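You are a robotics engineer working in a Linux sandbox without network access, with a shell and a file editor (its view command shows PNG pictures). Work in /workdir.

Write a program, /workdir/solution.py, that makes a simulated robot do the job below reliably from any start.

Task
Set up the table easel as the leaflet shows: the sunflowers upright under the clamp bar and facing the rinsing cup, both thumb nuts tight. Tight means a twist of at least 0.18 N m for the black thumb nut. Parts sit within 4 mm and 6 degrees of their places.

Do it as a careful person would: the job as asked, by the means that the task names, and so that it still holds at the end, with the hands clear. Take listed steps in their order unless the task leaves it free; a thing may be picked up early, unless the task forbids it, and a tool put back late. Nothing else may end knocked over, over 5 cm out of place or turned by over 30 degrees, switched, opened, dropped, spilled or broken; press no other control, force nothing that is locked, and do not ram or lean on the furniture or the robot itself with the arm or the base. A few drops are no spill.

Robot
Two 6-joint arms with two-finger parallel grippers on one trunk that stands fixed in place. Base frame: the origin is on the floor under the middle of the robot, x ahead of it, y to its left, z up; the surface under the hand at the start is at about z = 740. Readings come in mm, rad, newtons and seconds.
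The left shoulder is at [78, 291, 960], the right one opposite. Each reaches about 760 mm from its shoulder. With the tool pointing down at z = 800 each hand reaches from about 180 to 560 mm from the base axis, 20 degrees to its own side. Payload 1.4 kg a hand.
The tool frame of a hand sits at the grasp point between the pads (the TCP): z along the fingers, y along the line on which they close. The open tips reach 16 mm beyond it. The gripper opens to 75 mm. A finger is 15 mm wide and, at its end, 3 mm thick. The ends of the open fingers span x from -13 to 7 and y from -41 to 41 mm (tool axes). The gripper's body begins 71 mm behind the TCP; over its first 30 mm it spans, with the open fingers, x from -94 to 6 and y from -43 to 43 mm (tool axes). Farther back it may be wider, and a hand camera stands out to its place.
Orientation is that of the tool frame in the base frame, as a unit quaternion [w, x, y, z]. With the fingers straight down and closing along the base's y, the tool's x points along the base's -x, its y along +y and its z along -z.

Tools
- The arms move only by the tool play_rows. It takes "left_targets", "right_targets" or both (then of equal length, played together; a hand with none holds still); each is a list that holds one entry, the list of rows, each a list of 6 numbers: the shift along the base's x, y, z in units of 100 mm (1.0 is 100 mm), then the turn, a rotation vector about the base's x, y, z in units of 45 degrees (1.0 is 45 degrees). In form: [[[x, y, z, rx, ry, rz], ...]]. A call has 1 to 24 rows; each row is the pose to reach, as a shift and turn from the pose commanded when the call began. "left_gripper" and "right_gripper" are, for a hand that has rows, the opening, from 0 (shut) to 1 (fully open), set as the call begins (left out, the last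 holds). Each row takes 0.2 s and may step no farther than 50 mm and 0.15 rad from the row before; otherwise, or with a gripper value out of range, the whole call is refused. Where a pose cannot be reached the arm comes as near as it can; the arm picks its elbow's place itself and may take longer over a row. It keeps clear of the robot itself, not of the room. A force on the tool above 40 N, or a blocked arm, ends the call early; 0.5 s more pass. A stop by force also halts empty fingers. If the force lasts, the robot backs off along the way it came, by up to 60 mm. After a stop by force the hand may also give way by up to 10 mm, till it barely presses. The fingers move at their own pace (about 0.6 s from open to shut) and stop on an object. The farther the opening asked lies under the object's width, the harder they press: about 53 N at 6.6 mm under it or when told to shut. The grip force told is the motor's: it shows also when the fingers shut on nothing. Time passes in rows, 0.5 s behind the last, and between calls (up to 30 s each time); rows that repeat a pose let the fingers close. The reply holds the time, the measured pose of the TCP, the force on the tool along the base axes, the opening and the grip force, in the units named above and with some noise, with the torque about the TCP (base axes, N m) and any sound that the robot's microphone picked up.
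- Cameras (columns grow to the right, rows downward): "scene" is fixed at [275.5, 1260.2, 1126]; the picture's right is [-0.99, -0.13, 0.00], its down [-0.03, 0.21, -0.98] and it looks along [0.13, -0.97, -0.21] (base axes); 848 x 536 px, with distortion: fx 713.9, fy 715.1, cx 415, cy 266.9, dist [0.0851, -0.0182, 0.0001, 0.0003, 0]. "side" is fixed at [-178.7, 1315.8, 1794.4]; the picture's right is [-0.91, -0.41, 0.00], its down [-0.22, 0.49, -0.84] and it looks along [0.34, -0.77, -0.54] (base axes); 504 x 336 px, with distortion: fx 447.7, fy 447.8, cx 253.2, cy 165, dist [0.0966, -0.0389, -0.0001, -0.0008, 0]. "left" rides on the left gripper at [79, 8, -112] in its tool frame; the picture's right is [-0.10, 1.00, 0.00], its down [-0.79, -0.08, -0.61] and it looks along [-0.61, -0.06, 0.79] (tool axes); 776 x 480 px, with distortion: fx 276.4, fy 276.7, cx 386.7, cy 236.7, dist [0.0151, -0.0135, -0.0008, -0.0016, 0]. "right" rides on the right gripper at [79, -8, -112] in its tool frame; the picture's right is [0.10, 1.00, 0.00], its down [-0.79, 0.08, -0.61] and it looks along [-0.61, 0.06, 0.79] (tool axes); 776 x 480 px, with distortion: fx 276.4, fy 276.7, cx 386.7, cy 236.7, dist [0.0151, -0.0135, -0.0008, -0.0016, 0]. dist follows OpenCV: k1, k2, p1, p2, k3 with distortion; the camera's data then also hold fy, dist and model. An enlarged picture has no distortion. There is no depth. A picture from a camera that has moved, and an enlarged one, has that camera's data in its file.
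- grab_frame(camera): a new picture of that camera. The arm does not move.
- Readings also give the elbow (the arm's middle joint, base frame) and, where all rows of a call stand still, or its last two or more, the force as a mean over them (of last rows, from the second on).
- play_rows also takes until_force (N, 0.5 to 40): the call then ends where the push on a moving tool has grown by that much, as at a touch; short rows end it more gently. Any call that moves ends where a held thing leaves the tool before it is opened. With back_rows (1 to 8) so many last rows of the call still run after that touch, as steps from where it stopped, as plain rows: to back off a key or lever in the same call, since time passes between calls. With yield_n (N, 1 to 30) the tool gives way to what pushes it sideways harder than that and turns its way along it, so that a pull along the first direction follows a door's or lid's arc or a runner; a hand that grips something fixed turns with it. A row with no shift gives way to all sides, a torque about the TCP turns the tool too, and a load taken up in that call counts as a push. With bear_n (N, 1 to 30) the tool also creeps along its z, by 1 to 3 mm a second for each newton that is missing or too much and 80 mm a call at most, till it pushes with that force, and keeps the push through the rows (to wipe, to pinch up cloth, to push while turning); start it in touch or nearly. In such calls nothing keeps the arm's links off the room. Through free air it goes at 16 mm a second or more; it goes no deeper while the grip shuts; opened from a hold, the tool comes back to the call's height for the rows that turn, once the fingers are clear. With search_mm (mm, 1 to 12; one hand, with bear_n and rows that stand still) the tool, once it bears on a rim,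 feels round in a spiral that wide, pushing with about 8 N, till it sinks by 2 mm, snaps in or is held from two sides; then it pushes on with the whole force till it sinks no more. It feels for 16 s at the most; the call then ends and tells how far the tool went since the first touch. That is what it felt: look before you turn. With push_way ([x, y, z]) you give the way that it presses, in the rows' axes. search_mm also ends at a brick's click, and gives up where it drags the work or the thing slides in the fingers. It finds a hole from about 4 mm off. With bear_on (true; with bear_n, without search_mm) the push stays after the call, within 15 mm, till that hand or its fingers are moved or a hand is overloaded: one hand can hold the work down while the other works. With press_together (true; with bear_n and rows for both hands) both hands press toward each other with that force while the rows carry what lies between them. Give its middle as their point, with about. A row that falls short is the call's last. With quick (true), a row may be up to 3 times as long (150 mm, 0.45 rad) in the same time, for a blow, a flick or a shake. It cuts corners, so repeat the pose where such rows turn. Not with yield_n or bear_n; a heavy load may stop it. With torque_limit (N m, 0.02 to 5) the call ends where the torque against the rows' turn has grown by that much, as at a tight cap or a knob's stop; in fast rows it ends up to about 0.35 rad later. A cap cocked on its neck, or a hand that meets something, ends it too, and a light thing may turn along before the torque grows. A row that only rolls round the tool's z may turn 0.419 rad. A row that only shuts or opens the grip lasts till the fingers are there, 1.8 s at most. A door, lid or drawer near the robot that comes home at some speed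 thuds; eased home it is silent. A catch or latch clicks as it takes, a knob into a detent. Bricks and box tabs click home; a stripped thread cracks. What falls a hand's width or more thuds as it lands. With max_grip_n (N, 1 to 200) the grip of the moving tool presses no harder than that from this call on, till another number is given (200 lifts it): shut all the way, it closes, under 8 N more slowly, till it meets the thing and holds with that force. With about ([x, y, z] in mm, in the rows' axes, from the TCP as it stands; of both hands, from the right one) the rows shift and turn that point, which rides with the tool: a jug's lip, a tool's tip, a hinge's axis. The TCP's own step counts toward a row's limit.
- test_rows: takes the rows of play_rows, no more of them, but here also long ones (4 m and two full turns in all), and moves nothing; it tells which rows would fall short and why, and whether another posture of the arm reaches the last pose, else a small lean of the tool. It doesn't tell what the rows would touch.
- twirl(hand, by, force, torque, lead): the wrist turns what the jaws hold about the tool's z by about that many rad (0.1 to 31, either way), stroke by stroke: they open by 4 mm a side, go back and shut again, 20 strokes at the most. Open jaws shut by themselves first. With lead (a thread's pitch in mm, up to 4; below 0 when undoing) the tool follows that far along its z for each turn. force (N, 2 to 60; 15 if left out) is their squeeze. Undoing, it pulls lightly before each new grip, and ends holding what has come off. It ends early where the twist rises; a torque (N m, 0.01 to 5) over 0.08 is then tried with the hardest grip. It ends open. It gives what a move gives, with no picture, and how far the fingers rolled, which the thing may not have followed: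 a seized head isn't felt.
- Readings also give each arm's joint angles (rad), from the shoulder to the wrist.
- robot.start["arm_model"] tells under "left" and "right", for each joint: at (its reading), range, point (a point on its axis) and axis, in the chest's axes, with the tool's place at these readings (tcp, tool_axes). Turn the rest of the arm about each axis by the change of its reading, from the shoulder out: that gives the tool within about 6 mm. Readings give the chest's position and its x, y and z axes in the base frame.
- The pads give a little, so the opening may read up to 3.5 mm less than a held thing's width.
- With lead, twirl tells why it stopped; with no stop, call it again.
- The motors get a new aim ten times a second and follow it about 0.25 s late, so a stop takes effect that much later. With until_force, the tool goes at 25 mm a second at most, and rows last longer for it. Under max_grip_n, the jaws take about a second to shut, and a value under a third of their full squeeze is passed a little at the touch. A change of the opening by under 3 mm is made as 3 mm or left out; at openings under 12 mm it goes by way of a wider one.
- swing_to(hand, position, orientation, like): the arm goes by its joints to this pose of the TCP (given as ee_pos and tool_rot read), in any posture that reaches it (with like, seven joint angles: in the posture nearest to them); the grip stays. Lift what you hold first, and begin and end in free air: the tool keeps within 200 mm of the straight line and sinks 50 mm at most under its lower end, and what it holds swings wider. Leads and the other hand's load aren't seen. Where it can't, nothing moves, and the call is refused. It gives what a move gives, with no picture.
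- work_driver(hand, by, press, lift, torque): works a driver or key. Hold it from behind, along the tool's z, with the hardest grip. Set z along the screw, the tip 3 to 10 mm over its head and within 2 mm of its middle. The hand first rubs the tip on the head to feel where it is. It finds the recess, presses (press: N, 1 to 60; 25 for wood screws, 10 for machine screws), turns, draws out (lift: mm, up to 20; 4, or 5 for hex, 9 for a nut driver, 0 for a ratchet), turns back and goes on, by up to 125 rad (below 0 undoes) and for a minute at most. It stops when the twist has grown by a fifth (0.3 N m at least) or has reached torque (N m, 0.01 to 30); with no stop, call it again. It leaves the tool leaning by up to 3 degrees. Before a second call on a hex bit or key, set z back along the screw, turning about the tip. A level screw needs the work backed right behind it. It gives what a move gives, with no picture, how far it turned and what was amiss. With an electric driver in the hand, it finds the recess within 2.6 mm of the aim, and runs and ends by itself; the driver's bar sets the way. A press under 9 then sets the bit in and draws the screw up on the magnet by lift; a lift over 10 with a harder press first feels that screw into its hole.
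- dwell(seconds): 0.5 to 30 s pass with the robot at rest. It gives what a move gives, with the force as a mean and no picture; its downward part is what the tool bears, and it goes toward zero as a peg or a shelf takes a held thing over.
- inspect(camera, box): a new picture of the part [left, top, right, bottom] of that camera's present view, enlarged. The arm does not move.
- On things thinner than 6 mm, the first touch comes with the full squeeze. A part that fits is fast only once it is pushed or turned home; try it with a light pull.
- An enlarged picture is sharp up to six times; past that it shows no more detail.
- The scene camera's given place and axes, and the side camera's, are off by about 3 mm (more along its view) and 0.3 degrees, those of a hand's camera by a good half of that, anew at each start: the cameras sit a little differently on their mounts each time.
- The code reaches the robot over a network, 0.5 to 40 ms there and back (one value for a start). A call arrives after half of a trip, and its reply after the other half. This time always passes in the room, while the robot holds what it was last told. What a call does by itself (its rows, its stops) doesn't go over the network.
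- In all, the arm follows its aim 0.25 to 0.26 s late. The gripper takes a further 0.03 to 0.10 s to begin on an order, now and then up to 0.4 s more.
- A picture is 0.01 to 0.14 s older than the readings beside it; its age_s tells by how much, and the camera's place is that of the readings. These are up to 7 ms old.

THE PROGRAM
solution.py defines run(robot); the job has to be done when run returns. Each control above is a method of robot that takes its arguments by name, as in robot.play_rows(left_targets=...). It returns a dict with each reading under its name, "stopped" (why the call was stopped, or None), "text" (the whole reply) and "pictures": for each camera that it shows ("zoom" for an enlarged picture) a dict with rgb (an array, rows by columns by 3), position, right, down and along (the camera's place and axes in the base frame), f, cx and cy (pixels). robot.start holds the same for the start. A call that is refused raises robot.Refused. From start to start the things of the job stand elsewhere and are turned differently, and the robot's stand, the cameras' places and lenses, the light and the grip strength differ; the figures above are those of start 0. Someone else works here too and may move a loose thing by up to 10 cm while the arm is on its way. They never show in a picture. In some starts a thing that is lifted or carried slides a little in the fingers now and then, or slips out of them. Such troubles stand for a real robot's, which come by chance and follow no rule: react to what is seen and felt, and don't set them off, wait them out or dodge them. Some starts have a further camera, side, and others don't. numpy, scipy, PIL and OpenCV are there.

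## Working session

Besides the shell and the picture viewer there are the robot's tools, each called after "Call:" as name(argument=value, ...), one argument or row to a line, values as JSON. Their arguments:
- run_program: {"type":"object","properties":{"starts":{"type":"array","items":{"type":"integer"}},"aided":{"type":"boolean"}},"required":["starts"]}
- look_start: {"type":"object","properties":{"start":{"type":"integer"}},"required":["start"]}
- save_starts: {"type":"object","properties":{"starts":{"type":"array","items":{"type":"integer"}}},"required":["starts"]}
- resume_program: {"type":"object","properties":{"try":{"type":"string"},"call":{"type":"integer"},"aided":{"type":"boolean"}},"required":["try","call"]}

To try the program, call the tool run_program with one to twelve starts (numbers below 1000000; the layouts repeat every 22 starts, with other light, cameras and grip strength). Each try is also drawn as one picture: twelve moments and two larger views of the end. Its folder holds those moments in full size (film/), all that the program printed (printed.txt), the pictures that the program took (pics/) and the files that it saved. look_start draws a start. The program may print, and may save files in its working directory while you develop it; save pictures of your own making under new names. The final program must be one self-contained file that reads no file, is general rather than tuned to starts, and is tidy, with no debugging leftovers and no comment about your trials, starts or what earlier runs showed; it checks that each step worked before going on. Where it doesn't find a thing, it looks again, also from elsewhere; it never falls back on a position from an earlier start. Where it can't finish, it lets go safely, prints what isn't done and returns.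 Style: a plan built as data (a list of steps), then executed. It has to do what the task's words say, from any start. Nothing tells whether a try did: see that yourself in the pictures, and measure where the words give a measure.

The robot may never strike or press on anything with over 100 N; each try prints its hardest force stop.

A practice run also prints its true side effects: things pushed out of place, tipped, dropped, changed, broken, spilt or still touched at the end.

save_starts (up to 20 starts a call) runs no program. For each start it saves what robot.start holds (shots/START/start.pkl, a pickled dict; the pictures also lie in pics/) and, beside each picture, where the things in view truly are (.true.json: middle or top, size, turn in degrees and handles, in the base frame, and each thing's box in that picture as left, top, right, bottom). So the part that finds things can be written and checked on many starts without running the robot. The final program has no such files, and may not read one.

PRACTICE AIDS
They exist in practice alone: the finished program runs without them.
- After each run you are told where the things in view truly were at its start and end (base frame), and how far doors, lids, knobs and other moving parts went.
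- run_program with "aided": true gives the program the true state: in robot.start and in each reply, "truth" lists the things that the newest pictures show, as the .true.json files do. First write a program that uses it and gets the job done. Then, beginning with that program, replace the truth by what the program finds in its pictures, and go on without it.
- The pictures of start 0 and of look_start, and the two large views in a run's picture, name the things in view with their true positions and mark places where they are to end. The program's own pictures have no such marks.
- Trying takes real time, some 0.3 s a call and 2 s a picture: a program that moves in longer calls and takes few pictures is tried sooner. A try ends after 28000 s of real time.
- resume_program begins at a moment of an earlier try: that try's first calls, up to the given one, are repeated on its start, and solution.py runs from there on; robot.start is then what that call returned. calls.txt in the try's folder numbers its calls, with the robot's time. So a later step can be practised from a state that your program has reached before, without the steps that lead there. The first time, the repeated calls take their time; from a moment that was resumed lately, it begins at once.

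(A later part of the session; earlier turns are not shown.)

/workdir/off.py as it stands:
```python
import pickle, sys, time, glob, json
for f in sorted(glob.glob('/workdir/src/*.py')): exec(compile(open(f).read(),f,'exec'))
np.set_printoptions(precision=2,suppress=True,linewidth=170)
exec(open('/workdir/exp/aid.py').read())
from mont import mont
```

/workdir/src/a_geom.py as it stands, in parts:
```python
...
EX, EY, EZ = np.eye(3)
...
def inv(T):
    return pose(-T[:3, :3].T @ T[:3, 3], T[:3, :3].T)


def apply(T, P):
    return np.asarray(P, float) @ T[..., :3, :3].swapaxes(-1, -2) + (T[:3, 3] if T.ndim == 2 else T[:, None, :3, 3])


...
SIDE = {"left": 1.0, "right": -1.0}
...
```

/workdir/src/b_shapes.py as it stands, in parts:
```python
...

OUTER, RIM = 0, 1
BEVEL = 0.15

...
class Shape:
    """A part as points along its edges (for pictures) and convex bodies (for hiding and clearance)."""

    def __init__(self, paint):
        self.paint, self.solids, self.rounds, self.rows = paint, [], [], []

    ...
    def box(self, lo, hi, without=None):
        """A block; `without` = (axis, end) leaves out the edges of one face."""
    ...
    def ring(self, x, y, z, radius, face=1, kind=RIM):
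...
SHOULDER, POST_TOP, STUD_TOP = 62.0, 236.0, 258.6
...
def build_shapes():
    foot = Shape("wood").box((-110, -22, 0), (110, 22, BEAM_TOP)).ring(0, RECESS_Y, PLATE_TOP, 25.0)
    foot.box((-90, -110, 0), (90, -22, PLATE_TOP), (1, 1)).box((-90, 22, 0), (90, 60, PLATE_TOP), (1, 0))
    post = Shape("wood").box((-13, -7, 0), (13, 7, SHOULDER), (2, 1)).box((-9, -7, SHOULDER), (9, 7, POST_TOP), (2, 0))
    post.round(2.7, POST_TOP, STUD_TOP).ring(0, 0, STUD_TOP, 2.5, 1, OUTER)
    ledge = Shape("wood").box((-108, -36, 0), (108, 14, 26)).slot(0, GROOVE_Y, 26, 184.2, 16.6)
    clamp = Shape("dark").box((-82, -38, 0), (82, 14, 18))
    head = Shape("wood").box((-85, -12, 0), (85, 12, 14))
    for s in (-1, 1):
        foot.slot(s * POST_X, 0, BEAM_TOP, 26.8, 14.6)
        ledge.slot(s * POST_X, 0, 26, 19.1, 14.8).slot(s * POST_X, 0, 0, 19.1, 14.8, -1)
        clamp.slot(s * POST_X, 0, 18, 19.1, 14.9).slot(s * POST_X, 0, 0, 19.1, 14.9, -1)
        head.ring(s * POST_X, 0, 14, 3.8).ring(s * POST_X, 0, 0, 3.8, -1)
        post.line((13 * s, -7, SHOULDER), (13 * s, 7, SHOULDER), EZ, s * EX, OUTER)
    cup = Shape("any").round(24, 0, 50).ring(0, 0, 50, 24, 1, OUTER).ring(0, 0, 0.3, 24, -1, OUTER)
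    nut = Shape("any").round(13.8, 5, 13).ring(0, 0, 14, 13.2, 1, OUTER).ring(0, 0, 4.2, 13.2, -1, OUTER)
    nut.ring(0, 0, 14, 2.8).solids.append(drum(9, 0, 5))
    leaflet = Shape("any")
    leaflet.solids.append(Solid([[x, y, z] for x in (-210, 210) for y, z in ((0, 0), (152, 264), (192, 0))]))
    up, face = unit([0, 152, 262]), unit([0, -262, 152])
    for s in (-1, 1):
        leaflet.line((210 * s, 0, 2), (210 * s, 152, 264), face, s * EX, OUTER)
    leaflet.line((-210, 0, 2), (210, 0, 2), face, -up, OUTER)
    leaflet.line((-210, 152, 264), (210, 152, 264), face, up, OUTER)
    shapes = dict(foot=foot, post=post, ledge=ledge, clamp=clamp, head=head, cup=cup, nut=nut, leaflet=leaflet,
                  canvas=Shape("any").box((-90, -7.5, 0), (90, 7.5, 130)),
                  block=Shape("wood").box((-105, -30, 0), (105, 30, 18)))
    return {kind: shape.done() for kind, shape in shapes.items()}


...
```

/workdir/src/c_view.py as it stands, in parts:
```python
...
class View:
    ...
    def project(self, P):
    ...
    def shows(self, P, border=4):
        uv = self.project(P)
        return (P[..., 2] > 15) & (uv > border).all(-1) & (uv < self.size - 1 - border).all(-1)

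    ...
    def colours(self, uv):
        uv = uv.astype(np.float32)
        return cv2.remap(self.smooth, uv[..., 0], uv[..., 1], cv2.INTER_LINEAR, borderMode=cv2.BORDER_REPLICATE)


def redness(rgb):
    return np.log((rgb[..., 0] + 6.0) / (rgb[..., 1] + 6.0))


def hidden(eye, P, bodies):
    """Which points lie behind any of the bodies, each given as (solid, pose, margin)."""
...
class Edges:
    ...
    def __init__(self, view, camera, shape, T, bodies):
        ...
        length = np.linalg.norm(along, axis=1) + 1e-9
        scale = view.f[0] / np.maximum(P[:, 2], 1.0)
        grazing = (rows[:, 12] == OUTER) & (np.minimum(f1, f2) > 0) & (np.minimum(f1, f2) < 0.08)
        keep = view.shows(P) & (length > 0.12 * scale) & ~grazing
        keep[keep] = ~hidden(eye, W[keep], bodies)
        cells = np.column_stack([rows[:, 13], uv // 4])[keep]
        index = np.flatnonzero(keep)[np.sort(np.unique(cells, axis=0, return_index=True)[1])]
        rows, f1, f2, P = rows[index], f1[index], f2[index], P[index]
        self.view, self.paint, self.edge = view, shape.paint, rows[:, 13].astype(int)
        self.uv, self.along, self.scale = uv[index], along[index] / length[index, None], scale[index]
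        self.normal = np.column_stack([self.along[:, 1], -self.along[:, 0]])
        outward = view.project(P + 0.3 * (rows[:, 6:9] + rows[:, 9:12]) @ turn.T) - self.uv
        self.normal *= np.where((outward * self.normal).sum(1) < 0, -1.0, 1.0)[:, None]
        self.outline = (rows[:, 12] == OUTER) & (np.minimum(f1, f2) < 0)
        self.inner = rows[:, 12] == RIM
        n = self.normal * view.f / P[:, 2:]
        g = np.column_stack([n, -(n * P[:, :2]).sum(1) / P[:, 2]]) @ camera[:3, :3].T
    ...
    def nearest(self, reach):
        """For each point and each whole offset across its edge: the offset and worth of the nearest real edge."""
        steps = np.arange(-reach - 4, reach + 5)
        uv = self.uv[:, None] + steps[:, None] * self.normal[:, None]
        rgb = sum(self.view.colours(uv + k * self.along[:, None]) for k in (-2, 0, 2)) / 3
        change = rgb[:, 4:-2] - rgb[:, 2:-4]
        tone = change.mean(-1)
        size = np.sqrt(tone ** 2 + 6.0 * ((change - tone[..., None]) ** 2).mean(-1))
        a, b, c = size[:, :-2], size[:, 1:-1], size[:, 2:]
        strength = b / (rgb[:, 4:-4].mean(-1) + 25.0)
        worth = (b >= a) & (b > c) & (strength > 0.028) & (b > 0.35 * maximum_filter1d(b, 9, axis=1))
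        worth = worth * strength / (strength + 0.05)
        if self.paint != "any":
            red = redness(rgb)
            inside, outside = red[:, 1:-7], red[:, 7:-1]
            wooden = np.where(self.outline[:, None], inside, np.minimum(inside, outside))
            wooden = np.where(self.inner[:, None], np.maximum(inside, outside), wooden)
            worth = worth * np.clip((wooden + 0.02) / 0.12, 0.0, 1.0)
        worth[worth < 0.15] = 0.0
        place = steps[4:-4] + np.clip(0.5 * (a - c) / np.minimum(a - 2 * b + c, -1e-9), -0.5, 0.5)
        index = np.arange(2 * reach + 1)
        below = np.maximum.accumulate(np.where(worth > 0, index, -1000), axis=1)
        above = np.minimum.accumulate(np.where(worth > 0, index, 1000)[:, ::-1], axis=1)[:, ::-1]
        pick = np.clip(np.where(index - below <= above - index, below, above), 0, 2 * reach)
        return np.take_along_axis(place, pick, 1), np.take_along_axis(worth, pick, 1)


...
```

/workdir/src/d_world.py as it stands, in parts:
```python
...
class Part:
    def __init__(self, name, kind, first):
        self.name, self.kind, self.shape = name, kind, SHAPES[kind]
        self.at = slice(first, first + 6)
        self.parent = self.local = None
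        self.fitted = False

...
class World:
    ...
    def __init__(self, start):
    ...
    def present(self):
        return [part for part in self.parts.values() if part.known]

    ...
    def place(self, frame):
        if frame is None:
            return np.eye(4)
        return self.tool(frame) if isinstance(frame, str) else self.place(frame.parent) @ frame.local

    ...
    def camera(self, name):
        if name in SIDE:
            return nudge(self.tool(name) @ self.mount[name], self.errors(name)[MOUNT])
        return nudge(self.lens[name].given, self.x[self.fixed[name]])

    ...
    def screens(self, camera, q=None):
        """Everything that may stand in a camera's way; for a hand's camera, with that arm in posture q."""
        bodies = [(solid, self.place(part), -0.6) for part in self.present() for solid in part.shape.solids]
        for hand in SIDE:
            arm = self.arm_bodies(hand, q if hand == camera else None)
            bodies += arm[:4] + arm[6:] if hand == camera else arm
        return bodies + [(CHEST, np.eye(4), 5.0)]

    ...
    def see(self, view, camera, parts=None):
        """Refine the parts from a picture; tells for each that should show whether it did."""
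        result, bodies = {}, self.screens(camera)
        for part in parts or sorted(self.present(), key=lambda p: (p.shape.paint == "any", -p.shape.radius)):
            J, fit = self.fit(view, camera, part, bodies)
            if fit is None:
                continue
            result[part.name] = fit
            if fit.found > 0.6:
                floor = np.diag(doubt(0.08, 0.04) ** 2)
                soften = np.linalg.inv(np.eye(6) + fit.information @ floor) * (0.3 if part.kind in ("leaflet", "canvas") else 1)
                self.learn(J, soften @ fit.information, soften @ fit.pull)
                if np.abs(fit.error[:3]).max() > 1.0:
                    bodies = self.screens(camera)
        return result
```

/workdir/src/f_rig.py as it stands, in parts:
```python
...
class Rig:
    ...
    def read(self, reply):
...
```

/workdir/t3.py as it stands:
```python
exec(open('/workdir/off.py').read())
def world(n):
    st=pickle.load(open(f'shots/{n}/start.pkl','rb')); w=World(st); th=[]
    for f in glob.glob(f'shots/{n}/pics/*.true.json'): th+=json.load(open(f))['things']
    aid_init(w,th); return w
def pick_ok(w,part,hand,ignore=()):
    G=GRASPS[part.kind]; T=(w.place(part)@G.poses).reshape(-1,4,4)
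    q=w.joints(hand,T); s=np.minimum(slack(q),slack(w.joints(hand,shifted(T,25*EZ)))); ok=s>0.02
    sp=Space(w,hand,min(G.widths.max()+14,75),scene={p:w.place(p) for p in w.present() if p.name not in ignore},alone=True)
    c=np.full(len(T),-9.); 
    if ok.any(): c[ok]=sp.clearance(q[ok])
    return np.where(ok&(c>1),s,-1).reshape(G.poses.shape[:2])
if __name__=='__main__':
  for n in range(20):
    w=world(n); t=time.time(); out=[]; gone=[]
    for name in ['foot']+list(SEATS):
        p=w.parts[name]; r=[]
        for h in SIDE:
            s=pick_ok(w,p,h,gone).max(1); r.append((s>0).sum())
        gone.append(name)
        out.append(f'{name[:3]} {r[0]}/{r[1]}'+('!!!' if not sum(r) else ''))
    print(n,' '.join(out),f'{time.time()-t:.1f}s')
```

Call:
run_program(
  starts=[2,5,16],
  aided=true,
)

```text
start 2: the program crashed; ended at 41 s after 26 calls; force stops 0; side effects: none; picture: runs/016_start2/film.png
truly, at the start (base frame, mm): easel foot middle [522.0, 47.0, 760.0], turned 175.0 degrees; easel upright middle [490.0, 182.0, 747.0], turned -94.0 degrees; easel upright middle [490.0, 280.0, 747.0], turned -92.0 degrees; easel ledge middle [354.0, -253.0, 753.0], turned -95.0 degrees; sunflower canvas middle [609.0, -300.0, 811.0], turned -123.0 degrees; dark clamp bar middle [467.0, -321.0, 749.0], turned 86.0 degrees; easel head bar middle [497.0, 490.0, 747.0], turned 162.0 degrees; rinsing cup middle [364.0, 381.0, 765.0], turned 77.0 degrees; black thumb nut middle [708.0, 233.0, 747.0], turned 80.0 degrees; black thumb nut middle [321.0, 201.0, 747.0], turned 146.0 degrees
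truly, at the end (base frame, mm): easel foot middle [450.0, -4.0, 760.0], turned -90.0 degrees; easel upright middle [490.0, 182.0, 747.0], turned -94.0 degrees; easel upright middle [490.0, 280.0, 747.0], turned -92.0 degrees; easel ledge middle [354.0, -253.0, 753.0], turned -95.0 degrees; sunflower canvas middle [609.0, -300.0, 811.0], turned -123.0 degrees; dark clamp bar middle [467.0, -321.0, 749.0], turned 86.0 degrees; easel head bar middle [497.0, 490.0, 747.0], turned 162.0 degrees; rinsing cup middle [364.0, 381.0, 765.0], turned 77.0 degrees; black thumb nut middle [708.0, 233.0, 747.0], turned 80.0 degrees; black thumb nut middle [321.0, 201.0, 747.0], turned 146.0 degrees; canvas block middle [609.0, -300.0, 749.0], turned -123.0 degrees; leaflet middle [842.0, -18.0, 873.0], turned -90.0 degrees
 see 0 side foot:0.73 post1:0.55 post2:0.52 ledge:0.68 block:0.63 clamp:0.75 head:0.69 canvas:0.87 cup:0.76 nut1:0.75 nut2:0.58
     see 0 left foot:0.89 post1:0.74 post2:0.87 ledge:1.00 block:0.91 clamp:0.92 head:0.78 canvas:0.89 cup:0.45 nut1:0.64 nut2:0.93
     see 0 right foot:0.85 post1:0.89 post2:0.90 ledge:0.97 block:0.95 clamp:0.99 head:0.97 cup:0.36 nut2:0.95
known ['foot', 'post1', 'post2', 'ledge', 'canvas', 'block', 'clamp', 'head', 'nut1', 'nut2', 'cup']
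===== post1
[0 0s 14r] move_foot <right pad [ 0.  0. 32.] z [-0.6  0.  -0.8] tilt 0 s -0.9> arr(15, 4, 4)
[1 13s 37r] grasp foot <right pad [ 0.  0. 32.] z [-0.6  0.  -0.8] tilt 0 s -0.9>
     see 3 right foot:0.99 post1:0.88 post2:0.79 block:0.87 canvas:1.00 nut1:0.56
     see 4 scene foot:0.98 post1:0.91 post2:0.82 ledge:0.99 block:0.96 clamp:0.96 head:0.95 canvas:0.93 cup:1.00 nut1:0.84 nut2:0.97
     see 6 right foot:1.00 post1:0.87 block:0.95 canvas:1.00 nut1:0.60
     settle 1.10 
   shut 43.9 51.1
     bear 2 1N 
[11 28s 87r] release right None
     bear 1 -0N 
     see 15 right foot:0.98 post1:0.78 post2:0.84 head:0.68 cup:0.69 nut1:0.58 nut2:0.65
     see 16 scene foot:0.97 post1:0.90 post2:0.90 ledge:0.99 block:0.97 clamp:0.97 canvas:0.95 cup:0.99 nut2:0.96
[16 32s 98r] grasp post1 <left pad [  0. -14. 105.] z [ 0.   1.  -0.2] tilt 0 s -1.1>
     see 18 left foot:0.97 post1:0.92 post2:1.00 block:0.77
     see 19 scene foot:0.95 post1:0.86 post2:0.79 ledge:0.97 block:0.93 clamp:0.97 head:0.99 canvas:1.00 cup:1.00 nut1:0.73 nut2:0.92
     see 21 left foot:0.96 post1:1.00 post2:1.00
     settle 0.65 
Traceback (most recent call last):
  File "solution.py", line 1983, in run
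    _run_inner(robot)
    ~~~~~~~~~~^^^^^^^
  File "solution.py", line 1960, in run
    H.pick(p, hold)
    ~~~~~~^^^^^^^^^
  File "solution.py", line 1601, in pick
    self.grasp(part, hold)
    ~~~~~~~~~~^^^^^^^^^^^^
  File "solution.py", line 1905, in g
    r = f(self, *a, **k)
  File "solution.py", line 1580, in grasp
    self.shut(part, hold)
    ~~~~~~~~~^^^^^^^^^^^^
  File "solution.py", line 1905, in g
    r = f(self, *a, **k)
  File "solution.py", line 1588, in shut
    raise Setback(f"the fingers did not get hold of the {part.kind}")
<run_path>.Setback: the fingers did not get hold of the post

start 5: the program crashed; ended at 80 s after 73 calls; force stops 0; side effects: none; picture: runs/016_start5/film.png
truly, at the start (base frame, mm): easel foot middle [441.0, -90.0, 760.0], turned 174.0 degrees; easel upright middle [433.0, 66.0, 747.0], turned -102.0 degrees; easel upright middle [511.0, 156.0, 747.0], turned -83.0 degrees; easel ledge middle [312.0, -341.0, 753.0], turned 86.0 degrees; sunflower canvas middle [583.0, -333.0, 811.0], turned -113.0 degrees; dark clamp bar middle [433.0, -291.0, 749.0], turned 118.0 degrees; easel head bar middle [416.0, 250.0, 747.0], turned 19.0 degrees; rinsing cup middle [566.0, 329.0, 765.0], turned 174.0 degrees; black thumb nut middle [317.0, 393.0, 747.0], turned 122.0 degrees; black thumb nut middle [283.0, 308.0, 747.0], turned 92.0 degrees
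truly, at the end (base frame, mm): easel foot middle [445.0, -97.0, 760.0], turned -180.0 degrees; easel upright middle [505.0, -122.0, 874.0], turned -180.0 degrees; easel upright middle [511.0, 156.0, 747.0], turned -83.0 degrees; easel ledge middle [312.0, -341.0, 753.0], turned 86.0 degrees; sunflower canvas middle [583.0, -333.0, 811.0], turned -113.0 degrees; dark clamp bar middle [433.0, -291.0, 749.0], turned 118.0 degrees; easel head bar middle [416.0, 250.0, 747.0], turned 19.0 degrees; rinsing cup middle [566.0, 329.0, 765.0], turned 174.0 degrees; black thumb nut middle [317.0, 393.0, 747.0], turned 122.0 degrees; black thumb nut middle [283.0, 308.0, 747.0], turned 92.0 degrees; canvas block middle [583.0, -333.0, 749.0], turned -113.0 degrees; leaflet middle [807.0, -168.0, 873.0], turned -89.0 degrees
 0.03  0.07 -0.07]
     bear 9 1N h 30.7 d [-0.7 -0.2] r [ 0.19  0.13 -0.11] F [ 4.8 -2.9 -2.1] M [-0.15  0.02 -0.06]
[48 57s 196r] sink left post1 0 10.00
     bear 2 -0N h 23.6 d [-0.38 -0.12] r [ 0.21 -0.01  0.  ] F [-3.   1.7  1.4] M [ 0.03  0.04 -0.04]
     bear 2 -0N h 17.3 d [-0.58 -0.45] r [0.14 0.05 0.  ] F [-3.4  2.2  1.7] M [0.02 0.09 0.  ]
     bear 2 -0N h 8.6 d [-0.16 -0.81] r [ 0.04 -0.14 -0.02] F [-4.1  1.7  2.3] M [-0.02  0.08 -0.01]
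     bear 2 -0N h 1.7 d [-0.17 -0.81] r [-0.06 -0.31 -0.02] F [-2.6  1.8  1.9] M [0.06 0.08 0.  ]
     bear 2 -0N h 2.3 d [-0.56 -0.08] r [ 0.08 -0.07 -0.07] F [-3.2  1.2  0.9] M [-0.03  0.    0.04]
     bear 2 2N h 0.6 d [-0.24  0.22] r [ 0.09 -0.04 -0.11] F [-0.8  1.   4.5] M [0.04 0.16 0.02]
     bear 2 5N h 1.4 d [-1.75  1.36] r [ 0.44  0.41 -0.12] F [-0.2  1.3  8.3] M [0.07 0.2  0.05]
[55 64s 222r] release left foot
     bear 1 -0N h -0.4 d [-0.62  0.74] r [ 0.33  0.11 -0.09] F [-2.3  1.1  1.4] M [-0.02 -0.08  0.03]
     see 59 scene foot:0.99 post1:0.95 block:1.00 clamp:0.92
     see 60 right foot:1.00 post1:0.87 clamp:0.94
     see 61 left post1:0.86 canvas:1.00
   SEATED post1 [0.76 0.49] [-60.4    0.32   3.44] rot [ 0.15 -0.06  0.46] sd [0.22 0.26 0.2 ] [0.14 0.15 0.4 ]
## saved post1 at call 61
===== post2
[61 67s 238r] grasp post2 <left pad [  0. -12. 135.] z [0. 1. 0.] tilt 0 s -1.7>
     see 63 left foot:1.00 post2:0.85 head:1.00 cup:0.44
     see 64 scene foot:0.97 post1:0.96 post2:0.83 block:0.90 clamp:0.99 head:1.00 cup:0.96 nut2:1.00
     see 66 left foot:1.00 post2:0.90 head:1.00 cup:0.43
     settle 2.18 
Traceback (most recent call last):
  File "solution.py", line 1983, in run
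    _run_inner(robot)
    ~~~~~~~~~~^^^^^^^
  File "solution.py", line 1960, in run
    H.pick(p, hold)
    ~~~~~~^^^^^^^^^
  File "solution.py", line 1601, in pick
    self.grasp(part, hold)
    ~~~~~~~~~~^^^^^^^^^^^^
  File "solution.py", line 1905, in g
    r = f(self, *a, **k)
  File "solution.py", line 1580, in grasp
    self.shut(part, hold)
    ~~~~~~~~~^^^^^^^^^^^^
  File "solution.py", line 1905, in g
    r = f(self, *a, **k)
  File "solution.py", line 1588, in shut
    raise Setback(f"the fingers did not get hold of the {part.kind}")
<run_path>.Setback: the fingers did not get hold of the post

start 16: the program crashed; ended at 8 s after 5 calls; force stops 0; side effects: none; picture: runs/016_start16/film.png
truly, at the start (base frame, mm): easel foot middle [472.0, -86.0, 760.0], turned -99.0 degrees; easel upright middle [341.0, 77.0, 747.0], turned -88.0 degrees; easel upright middle [454.0, 139.0, 747.0], turned -86.0 degrees; easel ledge middle [277.0, -188.0, 753.0], turned -88.0 degrees; sunflower canvas middle [485.0, -357.0, 811.0], turned -101.0 degrees; dark clamp bar middle [322.0, -450.0, 749.0], turned -68.0 degrees; easel head bar middle [294.0, 279.0, 747.0], turned 115.0 degrees; rinsing cup middle [416.0, 326.0, 765.0], turned -120.0 degrees; black thumb nut middle [657.0, 289.0, 747.0], turned 120.0 degrees; black thumb nut middle [572.0, 196.0, 747.0], turned 70.0 degrees; canvas block middle [485.0, -357.0, 749.0], turned -101.0 degrees
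truly, at the end (base frame, mm): easel foot middle [472.0, -86.0, 760.0], turned -99.0 degrees; easel upright middle [418.0, 74.0, 747.0], turned -88.0 degrees; easel upright middle [454.0, 139.0, 747.0], turned -86.0 degrees; easel ledge middle [277.0, -188.0, 753.0], turned -88.0 degrees; sunflower canvas middle [485.0, -357.0, 811.0], turned -101.0 degrees; dark clamp bar middle [322.0, -450.0, 749.0], turned -68.0 degrees; easel head bar middle [294.0, 279.0, 747.0], turned 115.0 degrees; rinsing cup middle [416.0, 326.0, 765.0], turned -120.0 degrees; black thumb nut middle [657.0, 289.0, 747.0], turned 120.0 degrees; black thumb nut middle [572.0, 196.0, 747.0], turned 70.0 degrees; canvas block middle [485.0, -357.0, 749.0], turned -101.0 degrees
     see 0 scene foot:0.92 post1:0.86 post2:0.81 ledge:0.86 block:0.86 clamp:0.80 head:0.83 canvas:0.95 cup:0.92 nut1:0.58 nut2:0.71
     see 0 side foot:0.78 post1:0.39 post2:0.59 ledge:0.83 block:0.46 clamp:0.73 head:0.46 canvas:0.96 nut1:0.63 nut2:0.66
     see 0 left foot:0.97 post1:0.54 post2:0.84 ledge:1.00 block:0.96 clamp:0.75 head:0.98 canvas:0.96 cup:0.38 nut2:0.76
     see 0 right foot:0.98 post1:0.74 post2:0.87 ledge:0.91 block:0.99 clamp:0.96 head:0.92 canvas:1.00 cup:0.38
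known ['foot', 'post1', 'post2', 'ledge', 'canvas', 'block', 'clamp', 'head', 'nut1', 'nut2', 'cup']
===== post1
[0 0s 7r] grasp post1 <left pad [  0. -14. 105.] z [ 0.   1.  -0.2] tilt 0 s -0.1>
     see 2 left foot:0.98 post1:0.96 post2:0.89 ledge:1.00 block:0.96 head:0.96 cup:0.65
     see 3 scene foot:0.87 post1:0.85 post2:0.96 ledge:0.98 clamp:0.96 head:0.99 cup:0.98
     see 5 left foot:1.00 post1:0.01 post2:0.94 head:0.96
     SEARCH post1 False
Traceback (most recent call last):
  File "solution.py", line 1983, in run
    _run_inner(robot)
    ~~~~~~~~~~^^^^^^^
  File "solution.py", line 1960, in run
    H.pick(p, hold)
    ~~~~~~^^^^^^^^^
  File "solution.py", line 1601, in pick
    self.grasp(part, hold)
    ~~~~~~~~~~^^^^^^^^^^^^
  File "solution.py", line 1905, in g
    r = f(self, *a, **k)
  File "solution.py", line 1571, in grasp
    self.confirm([part], [hand], around(apply(aim(0.0), PAD), 90))
    ~~~~~~~~~~~~^^^^^^^^^^^^^^^^^^^^^^^^^^^^^^^^^^^^^^^^^^^^^^^^^^
  File "solution.py", line 1527, in confirm
    raise Setback(f"the {missing[0].kind} is not where it was expected")
<run_path>.Setback: the post is not where it was expected
```

```bash
cd /workdir && tail -n 5 runs/016_start2/calls.txt | cut -c1-400; echo; tail -n 6 runs/016_start5/calls.txt | cut -c1-400; grep -v "^ *see" runs/016_start5/printed.txt | head -n 40 | cut -c1-200; ls runs/016_start5
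```

```text
22 36.7 s play_rows
23 37.5 s play_rows
24 38.4 s play_rows
25 39.4 s play_rows
26 40.9 s play_rows

68 75.0 s play_rows
69 76.0 s play_rows
70 76.7 s play_rows
71 77.6 s play_rows
72 78.7 s play_rows
73 80.3 s play_rows
known ['foot', 'post1', 'post2', 'ledge', 'canvas', 'block', 'clamp', 'head', 'nut1', 'nut2', 'cup']
===== post1
[0 0s 13r] move_foot <right pad [ 0.  0. 29.] z [ 0.  0. -1.] tilt 0 s -0.7> arr(15, 4, 4)
[1 13s 34r] grasp foot <right pad [ 0.  0. 29.] z [ 0.  0. -1.] tilt 0 s -0.7>
     settle 0.46 
   shut 43.9 52.7
     bear 2 1N 
[10 20s 59r] release right None
     bear 1 -0N 
[15 23s 72r] grasp post1 <left pad [  0. -12. 135.] z [0. 1. 0.] tilt 0 s -0.8>
[15 23s 72r] park right
     settle 0.29 
   shut 16.8 51.9
   inhand [-1.81  0.06 -3.08] [ 0.06 -0.3  -0.09] foot [ 444.78 -122.3 ] -179.7 h 40.4 d [ 193.   -215.74] r [-74.07 -59.87  
[27 35s 104r] bring left
[29 42s 129r] station right post1 arr(3, 6)
   inhand [-0.23  0.17 -2.7 ] [-0.06 -0.46 -0.04] foot [ 444.69 -122.09] -179.7 h 66.4 d [-0.42  2.52] r [ 0.12 -0.12  0.1 ] 
## saved over_post1 at call 34
[34 44s 145r] align left post1 36.00 0.50
   inhand [-0.1   0.18 -2.79] [-0.   -0.41 -0.02] foot [ 445.03 -122.17] -179.5 h 44.3 d [-0.28  1.64] r [ 0.08  0.12 -0.28] 
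     settle 1.51 h 42.5 d [-0.87 -0.25] r [0.13 0.16 0.1 ] F [ 5.8 -2.2 -2.7] M [ 0.03  0.07 -0.01]
[43 50s 165r] sink left post1 39.00 10.00
     bear 2 -0N h 41.6 d [-2.04  0.35] r [ 0.19  0.34 -0.02] F [-5.7  2.5  1.3] M [0.07 0.01 0.05]
     bear 9 1N h 37.0 d [-0.17 -1.46] r [-0.02  0.06 -0.14] F [ 6.5 -5.4 -3.2] M [ 0.05  0.14 -0.06]
[45 53s 178r] sink left post1 31.00 2.50
     bear 2 -0N h 35.5 d [ 0.29 -1.47] r [-0.04  0.04 -0.16] F [-3.6  1.8  1.3] M [ 0.01  0.02 -0.05]
     bear 2 -0N h 35.5 d [ 0.69 -1.  ] r [-0.02  0.08 -0.21] F [-5.5  3.9  2. ] M [ 0.03  0.07 -0.07]
     bear 9 1N h 30.7 d [-0.7 -0.2] r [ 0.19  0.13 -0.11] F [ 4.8 -2.9 -2.1] M [-0.15  0.02 -0.06]
[48 57s 196r] sink left post1 0 10.00
     bear 2 -0N h 23.6 d [-0.38 -0.12] r [ 0.21 -0.01  0.  ] F [-3.   1.7  1.4] M [ 0.03  0.04 -0.04]
     bear 2 -0N h 17.3 d [-0.58 -0.45] r [0.14 0.05 0.  ] F [-3.4  2.2  1.7] M [0.02 0.09 0.  ]
     bear 2 -0N h 8.6 d [-0.16 -0.81] r [ 0.04 -0.14 -0.02] F [-4.1  1.7  2.3] M [-0.02  0.08 -0.01]
     bear 2 -0N h 1.7 d [-0.17 -0.81] r [-0.06 -0.31 -0.02] F [-2.6  1.8  1.9] M [0.06 0.08 0.  ]
     bear 2 -0N h 2.3 d [-0.56 -0.08] r [ 0.08 -0.07 -0.07] F [-3.2  1.2  0.9] M [-0.03  0.    0.04]
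     bear 2 2N h 0.6 d [-0.24  0.22] r [ 0.09 -0.04 -0.11] F [-0.8  1.   4.5] M [0.04 0.16 0.02]
     bear 2 5N h 1.4 d [-1.75  1.36] r [ 0.44  0.41 -0.12] F [-0.2  1.3  8.3] M [0.07 0.2  0.05]
[55 64s 222r] release left foot
     bear 1 -0N h -0.4 d [-0.62  0.74] r [ 0.33  0.11 -0.09] F [-2.3  1.1  1.4] M [-0.02 -0.08  0.03]
   SEATED post1 [0.76 0.49] [-60.4    0.32   3.44] rot [ 0.15 -0.06  0.46] sd [0.22 0.26 0.2 ] [0.14 0.15 0.4 ]
## saved post1 at call 61
calls.txt
film
film.png
o0000.jpg
o0003.jpg
o0004.jpg
o0006.jpg
o0014.jpg
o0015.jpg
o0018.jpg
o0019.jpg
o0021.jpg
o0026.jpg
o0027.jpg
o0031.jpg
o0032.jpg
o0033.jpg
o0034.jpg
o0036.jpg
o0037.jpg
o0038.jpg
o0039.jpg
o0059.jpg
o0060.jpg
o0061.jpg
o0063.jpg
o0064.jpg
o0066.jpg
over_post1.pkl
pics
post1.pkl
printed.txt
solution.py
```

View /workdir/runs/016_start5/film.png

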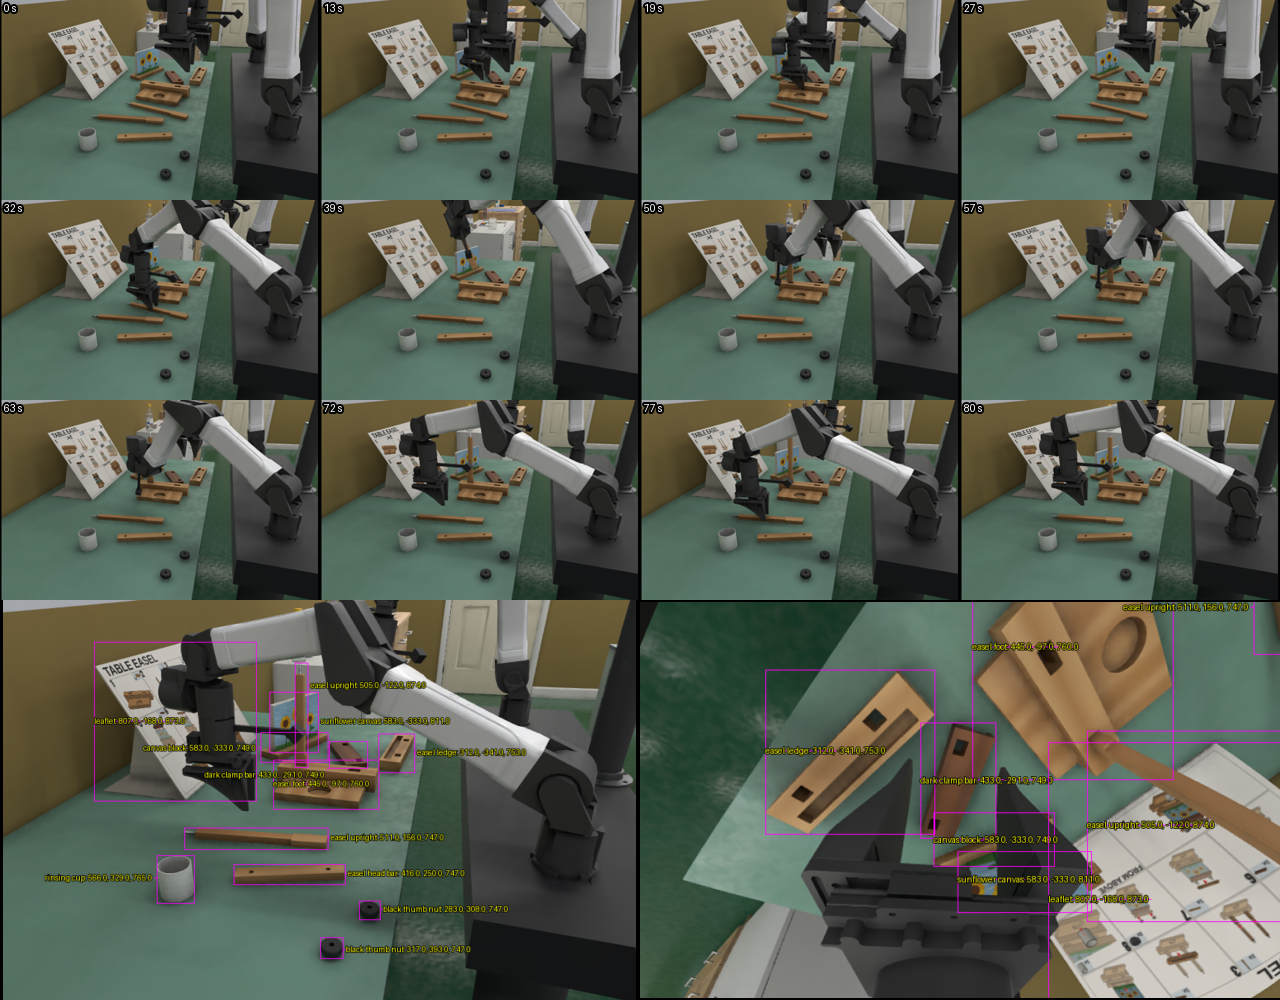

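View /workdir/v.png

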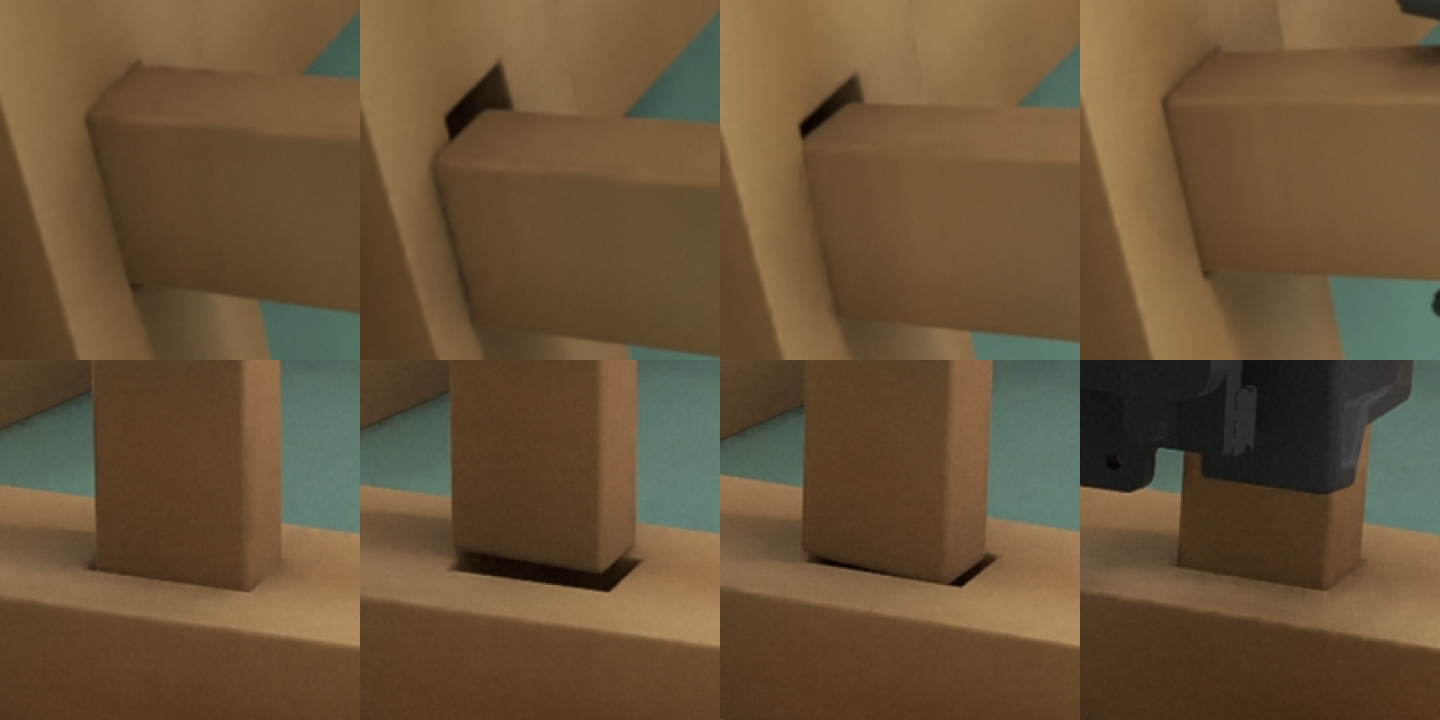

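```bash
cd /workdir && cat > mm.py <<'EOF'
import cv2, numpy as np, sys
cols=int(sys.argv[1]); W=int(sys.argv[2]); H=W*480//776
ims=[cv2.resize(cv2.imread(f),(W,H),interpolation=cv2.INTER_AREA) for f in sys.argv[3:]]
for im,f in zip(ims,sys.argv[3:]): cv2.putText(im,f.split('/')[-1],(4,14),0,0.45,(255,255,255),1)
while len(ims)%cols: ims.append(ims[0]*0)
cv2.imwrite('/workdir/v.png',np.vstack([np.hstack(ims[i:i+cols]) for i in range(0,len(ims),cols)]))
EOF
python3 mm.py 2 776 runs/016_start5/o0066.jpg runs/016_start2/o0015.jpg runs/016_start5/o0063.jpg runs/016_start5/o0064.jpg
```

```text
(no output)
```

View /workdir/v.png

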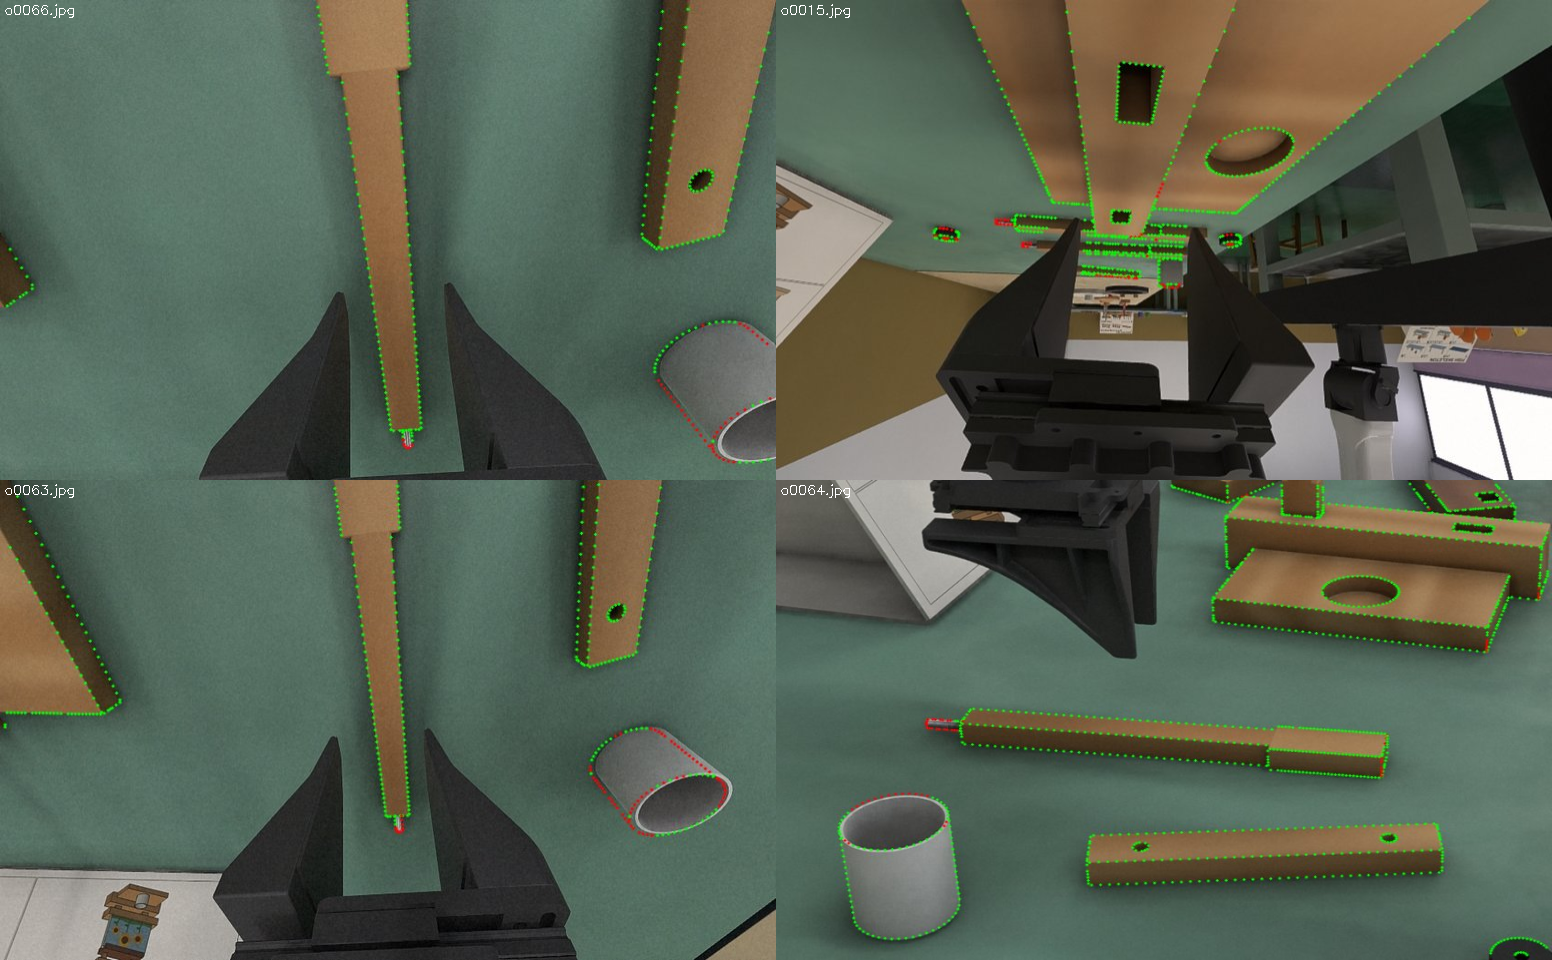

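```bash
cd /workdir && export OMP_NUM_THREADS=1 OPENBLAS_NUM_THREADS=1; python3 - <<'EOF'
s=open('src/b_shapes.py').read()
s=s.replace("OUTER, RIM = 0, 1\n","OUTER, RIM = 0, 1\n")
s=s.replace('''    def __init__(self, paint):
        self.paint, self.solids, self.rounds, self.rows = paint, [], [], []''','''    def __init__(self, wood_below=-np.inf):
        self.wood_below, self.solids, self.rounds, self.rows = wood_below, [], [], []''')
s=s.replace('Shape("wood").box((-13','Shape(POST_TOP + 0.1).box((-13').replace('Shape("wood")','Shape(np.inf)').replace('Shape("dark")','Shape(np.inf)').replace('Shape("any")','Shape()')
s=s.replace(".ring(0, 0, 0.3, 24, -1, OUTER)\n",".ring(0, 0, 0.3, 24, -1, OUTER).ring(0, 0, 50, 21.5)\n")
open('src/b_shapes.py','w').write(s)
s=open('src/c_view.py').read()
s=s.replace("self.view, self.paint, self.edge = view, shape.paint, rows[:, 13].astype(int)","self.view, self.wooden, self.edge = view, rows[:, 2] < shape.wood_below, rows[:, 13].astype(int)")
s=s.replace('''        if self.paint != "any":''','''        if self.wooden.any():''').replace("worth = worth * np.clip((wooden + 0.02) / 0.12, 0.0, 1.0)","worth[self.wooden] *= np.clip((wooden[self.wooden] + 0.02) / 0.12, 0.0, 1.0)")
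open('src/c_view.py','w').write(s)
s=open('src/d_world.py').read()
s=s.replace('key=lambda p: (p.shape.paint == "any", -p.shape.radius)','key=lambda p: (p.shape.wood_below < 0, -p.shape.radius)')
open('src/d_world.py','w').write(s)
EOF
cat > t10.py <<'EOF'
exec(open('/workdir/t3.py').read().split("if __name__")[0])
from collections import defaultdict
S=defaultdict(list)
def feat(rgb): return np.stack([redness(rgb),np.log((rgb[...,2]+6)/(rgb[...,1]+6)),np.log(rgb.mean(-1)+6)],-1)
for n in range(20):
    w=world(n)
    for c in ['scene','left','right']:
        w.see(w.lens[c],c)
    for c in w.lens:
        v=w.lens[c]; C=w.camera(c); B=w.screens(c)
        def col(P):
            Q=apply(inv(C),P); ok=v.shows(Q); ok[ok]=~hidden(C[:3,3],P[ok],B)
            return feat(v.colours(v.project(Q[ok])[None])[0]) if ok.sum()>2 else None
        g=np.array([(x,y,740) for x in range(330,600,15) for y in range(-400,400,15)],float); t=col(g)
        if t is None: continue
        m=np.median(t,0); S['tableabs',c in SIDE].append(m[None]); S['table',c in SIDE].append(t-m)
        for p in w.present():
            T=w.place(p); k=p.kind
            if k=='canvas':
                side=-1 if apply(inv(T),C[:3,3])[1]<0 else 1
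                P=apply(T,[(x,7.6*side,z) for x in range(-80,81,10) for z in range(30,125,10)]); k='canvas'+('front' if side<0 else 'back')
            else:
                P=apply(T,p.shape.skin); P=P[(P[:,2]>P[:,2].max()-0.5)]; P=P+0.25*(P.mean(0)-P)+0.2*EZ
            f=col(P)
            if f is not None: S[k,c in SIDE].append(f-m)
for k in sorted(S):
    a=np.vstack(S[k]); print(f'{k[0]:12s}',int(k[1]),len(S[k]),' '.join(str(np.percentile(a[:,i],[3,20,50,80,97])) for i in range(3)))
EOF
timeout 500 python3 t10.py
```

```text
block        0 38 [0.21 0.32 0.41 0.46 0.49] [-0.39 -0.32 -0.25 -0.17 -0.09] [-0.59 -0.44 -0.29 -0.13  0.08]
block        1 35 [0.21 0.35 0.41 0.49 0.51] [-0.44 -0.38 -0.33 -0.25 -0.14] [-0.5  -0.34 -0.23 -0.09  0.08]
canvasback   0 9 [0.15 0.21 0.24 0.27 0.31] [-0.06 -0.04 -0.02  0.    0.02] [-0.4  -0.26 -0.18 -0.05  0.13]
canvasback   1 1 [0.19 0.25 0.26 0.27 0.28] [-0.    0.    0.01  0.01  0.02] [-0.2  -0.12 -0.07 -0.05 -0.03]
canvasfront  0 31 [-0.07  0.    0.06  0.29  0.57] [-0.87 -0.19  0.11  0.22  0.24] [-0.5  -0.03  0.15  0.25  0.36]
canvasfront  1 29 [-0.09  0.01  0.04  0.34  0.64] [-1.16 -0.31  0.19  0.23  0.25] [-0.61  0.02  0.19  0.28  0.4 ]
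clamp        0 38 [0.34 0.45 0.53 0.6  0.64] [-0.24 -0.19 -0.13 -0.06 -0.02] [-0.84 -0.28 -0.16 -0.05  0.05]
clamp        1 31 [0.51 0.59 0.61 0.63 0.66] [-0.28 -0.23 -0.19 -0.15 -0.09] [-0.68 -0.31 -0.22 -0.15 -0.06]
cup          0 37 [0.15 0.19 0.22 0.24 0.26] [0.03 0.06 0.08 0.09 0.11] [-0.71 -0.36 -0.19 -0.04  0.13]
cup          1 23 [0.22 0.24 0.25 0.26 0.27] [0.07 0.08 0.09 0.1  0.11] [-0.65 -0.36 -0.2  -0.06  0.09]
foot         0 39 [0.35 0.44 0.47 0.5  0.58] [-0.43 -0.28 -0.25 -0.21 -0.15] [-0.69  0.02  0.15  0.21  0.28]
foot         1 40 [0.44 0.48 0.5  0.52 0.6 ] [-0.43 -0.3  -0.27 -0.25 -0.21] [-0.9   0.04  0.16  0.23  0.3 ]
head         0 37 [0.28 0.37 0.43 0.46 0.48] [-0.26 -0.23 -0.21 -0.16 -0.11] [-0.14  0.05  0.15  0.22  0.31]
head         1 34 [0.36 0.45 0.47 0.49 0.51] [-0.28 -0.26 -0.24 -0.2  -0.16] [0.01 0.11 0.18 0.25 0.32]
ledge        0 38 [0.38 0.43 0.47 0.51 0.58] [-0.43 -0.29 -0.24 -0.19 -0.13] [-0.68 -0.26  0.08  0.21  0.3 ]
ledge        1 31 [0.46 0.48 0.5  0.53 0.61] [-0.45 -0.31 -0.27 -0.24 -0.19] [-1.06 -0.37  0.12  0.22  0.3 ]
nut          0 76 [0.02 0.08 0.15 0.2  0.23] [0.02 0.05 0.08 0.12 0.14] [-0.99 -0.8  -0.66 -0.49 -0.23]
nut          1 60 [0.13 0.2  0.23 0.25 0.27] [0.07 0.11 0.13 0.15 0.16] [-0.93 -0.82 -0.73 -0.63 -0.51]
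post         0 80 [0.29 0.4  0.46 0.49 0.52] [-0.27 -0.24 -0.22 -0.18 -0.11] [-0.28 -0.05  0.05  0.12  0.2 ]
post         1 79 [0.4  0.5  0.52 0.55 0.57] [-0.32 -0.3  -0.28 -0.25 -0.17] [-0.12  0.    0.08  0.14  0.22]
table        0 40 [-0.03 -0.01  0.    0.03  0.24] [-0.1  -0.01  0.    0.01  0.02] [-0.41 -0.11  0.    0.06  0.13]
table        1 40 [-0.02 -0.01  0.    0.02  0.22] [-0.09 -0.01  0.    0.01  0.02] [-0.38 -0.11  0.    0.06  0.14]
tableabs     0 40 [-0.28 -0.24 -0.22 -0.19 -0.17] [-0.18 -0.16 -0.13 -0.11 -0.09] [4.51 4.6  4.66 4.74 4.91]
tableabs     1 40 [-0.29 -0.26 -0.24 -0.22 -0.2 ] [-0.18 -0.16 -0.13 -0.11 -0.1 ] [4.55 4.62 4.71 4.79 4.94]
```

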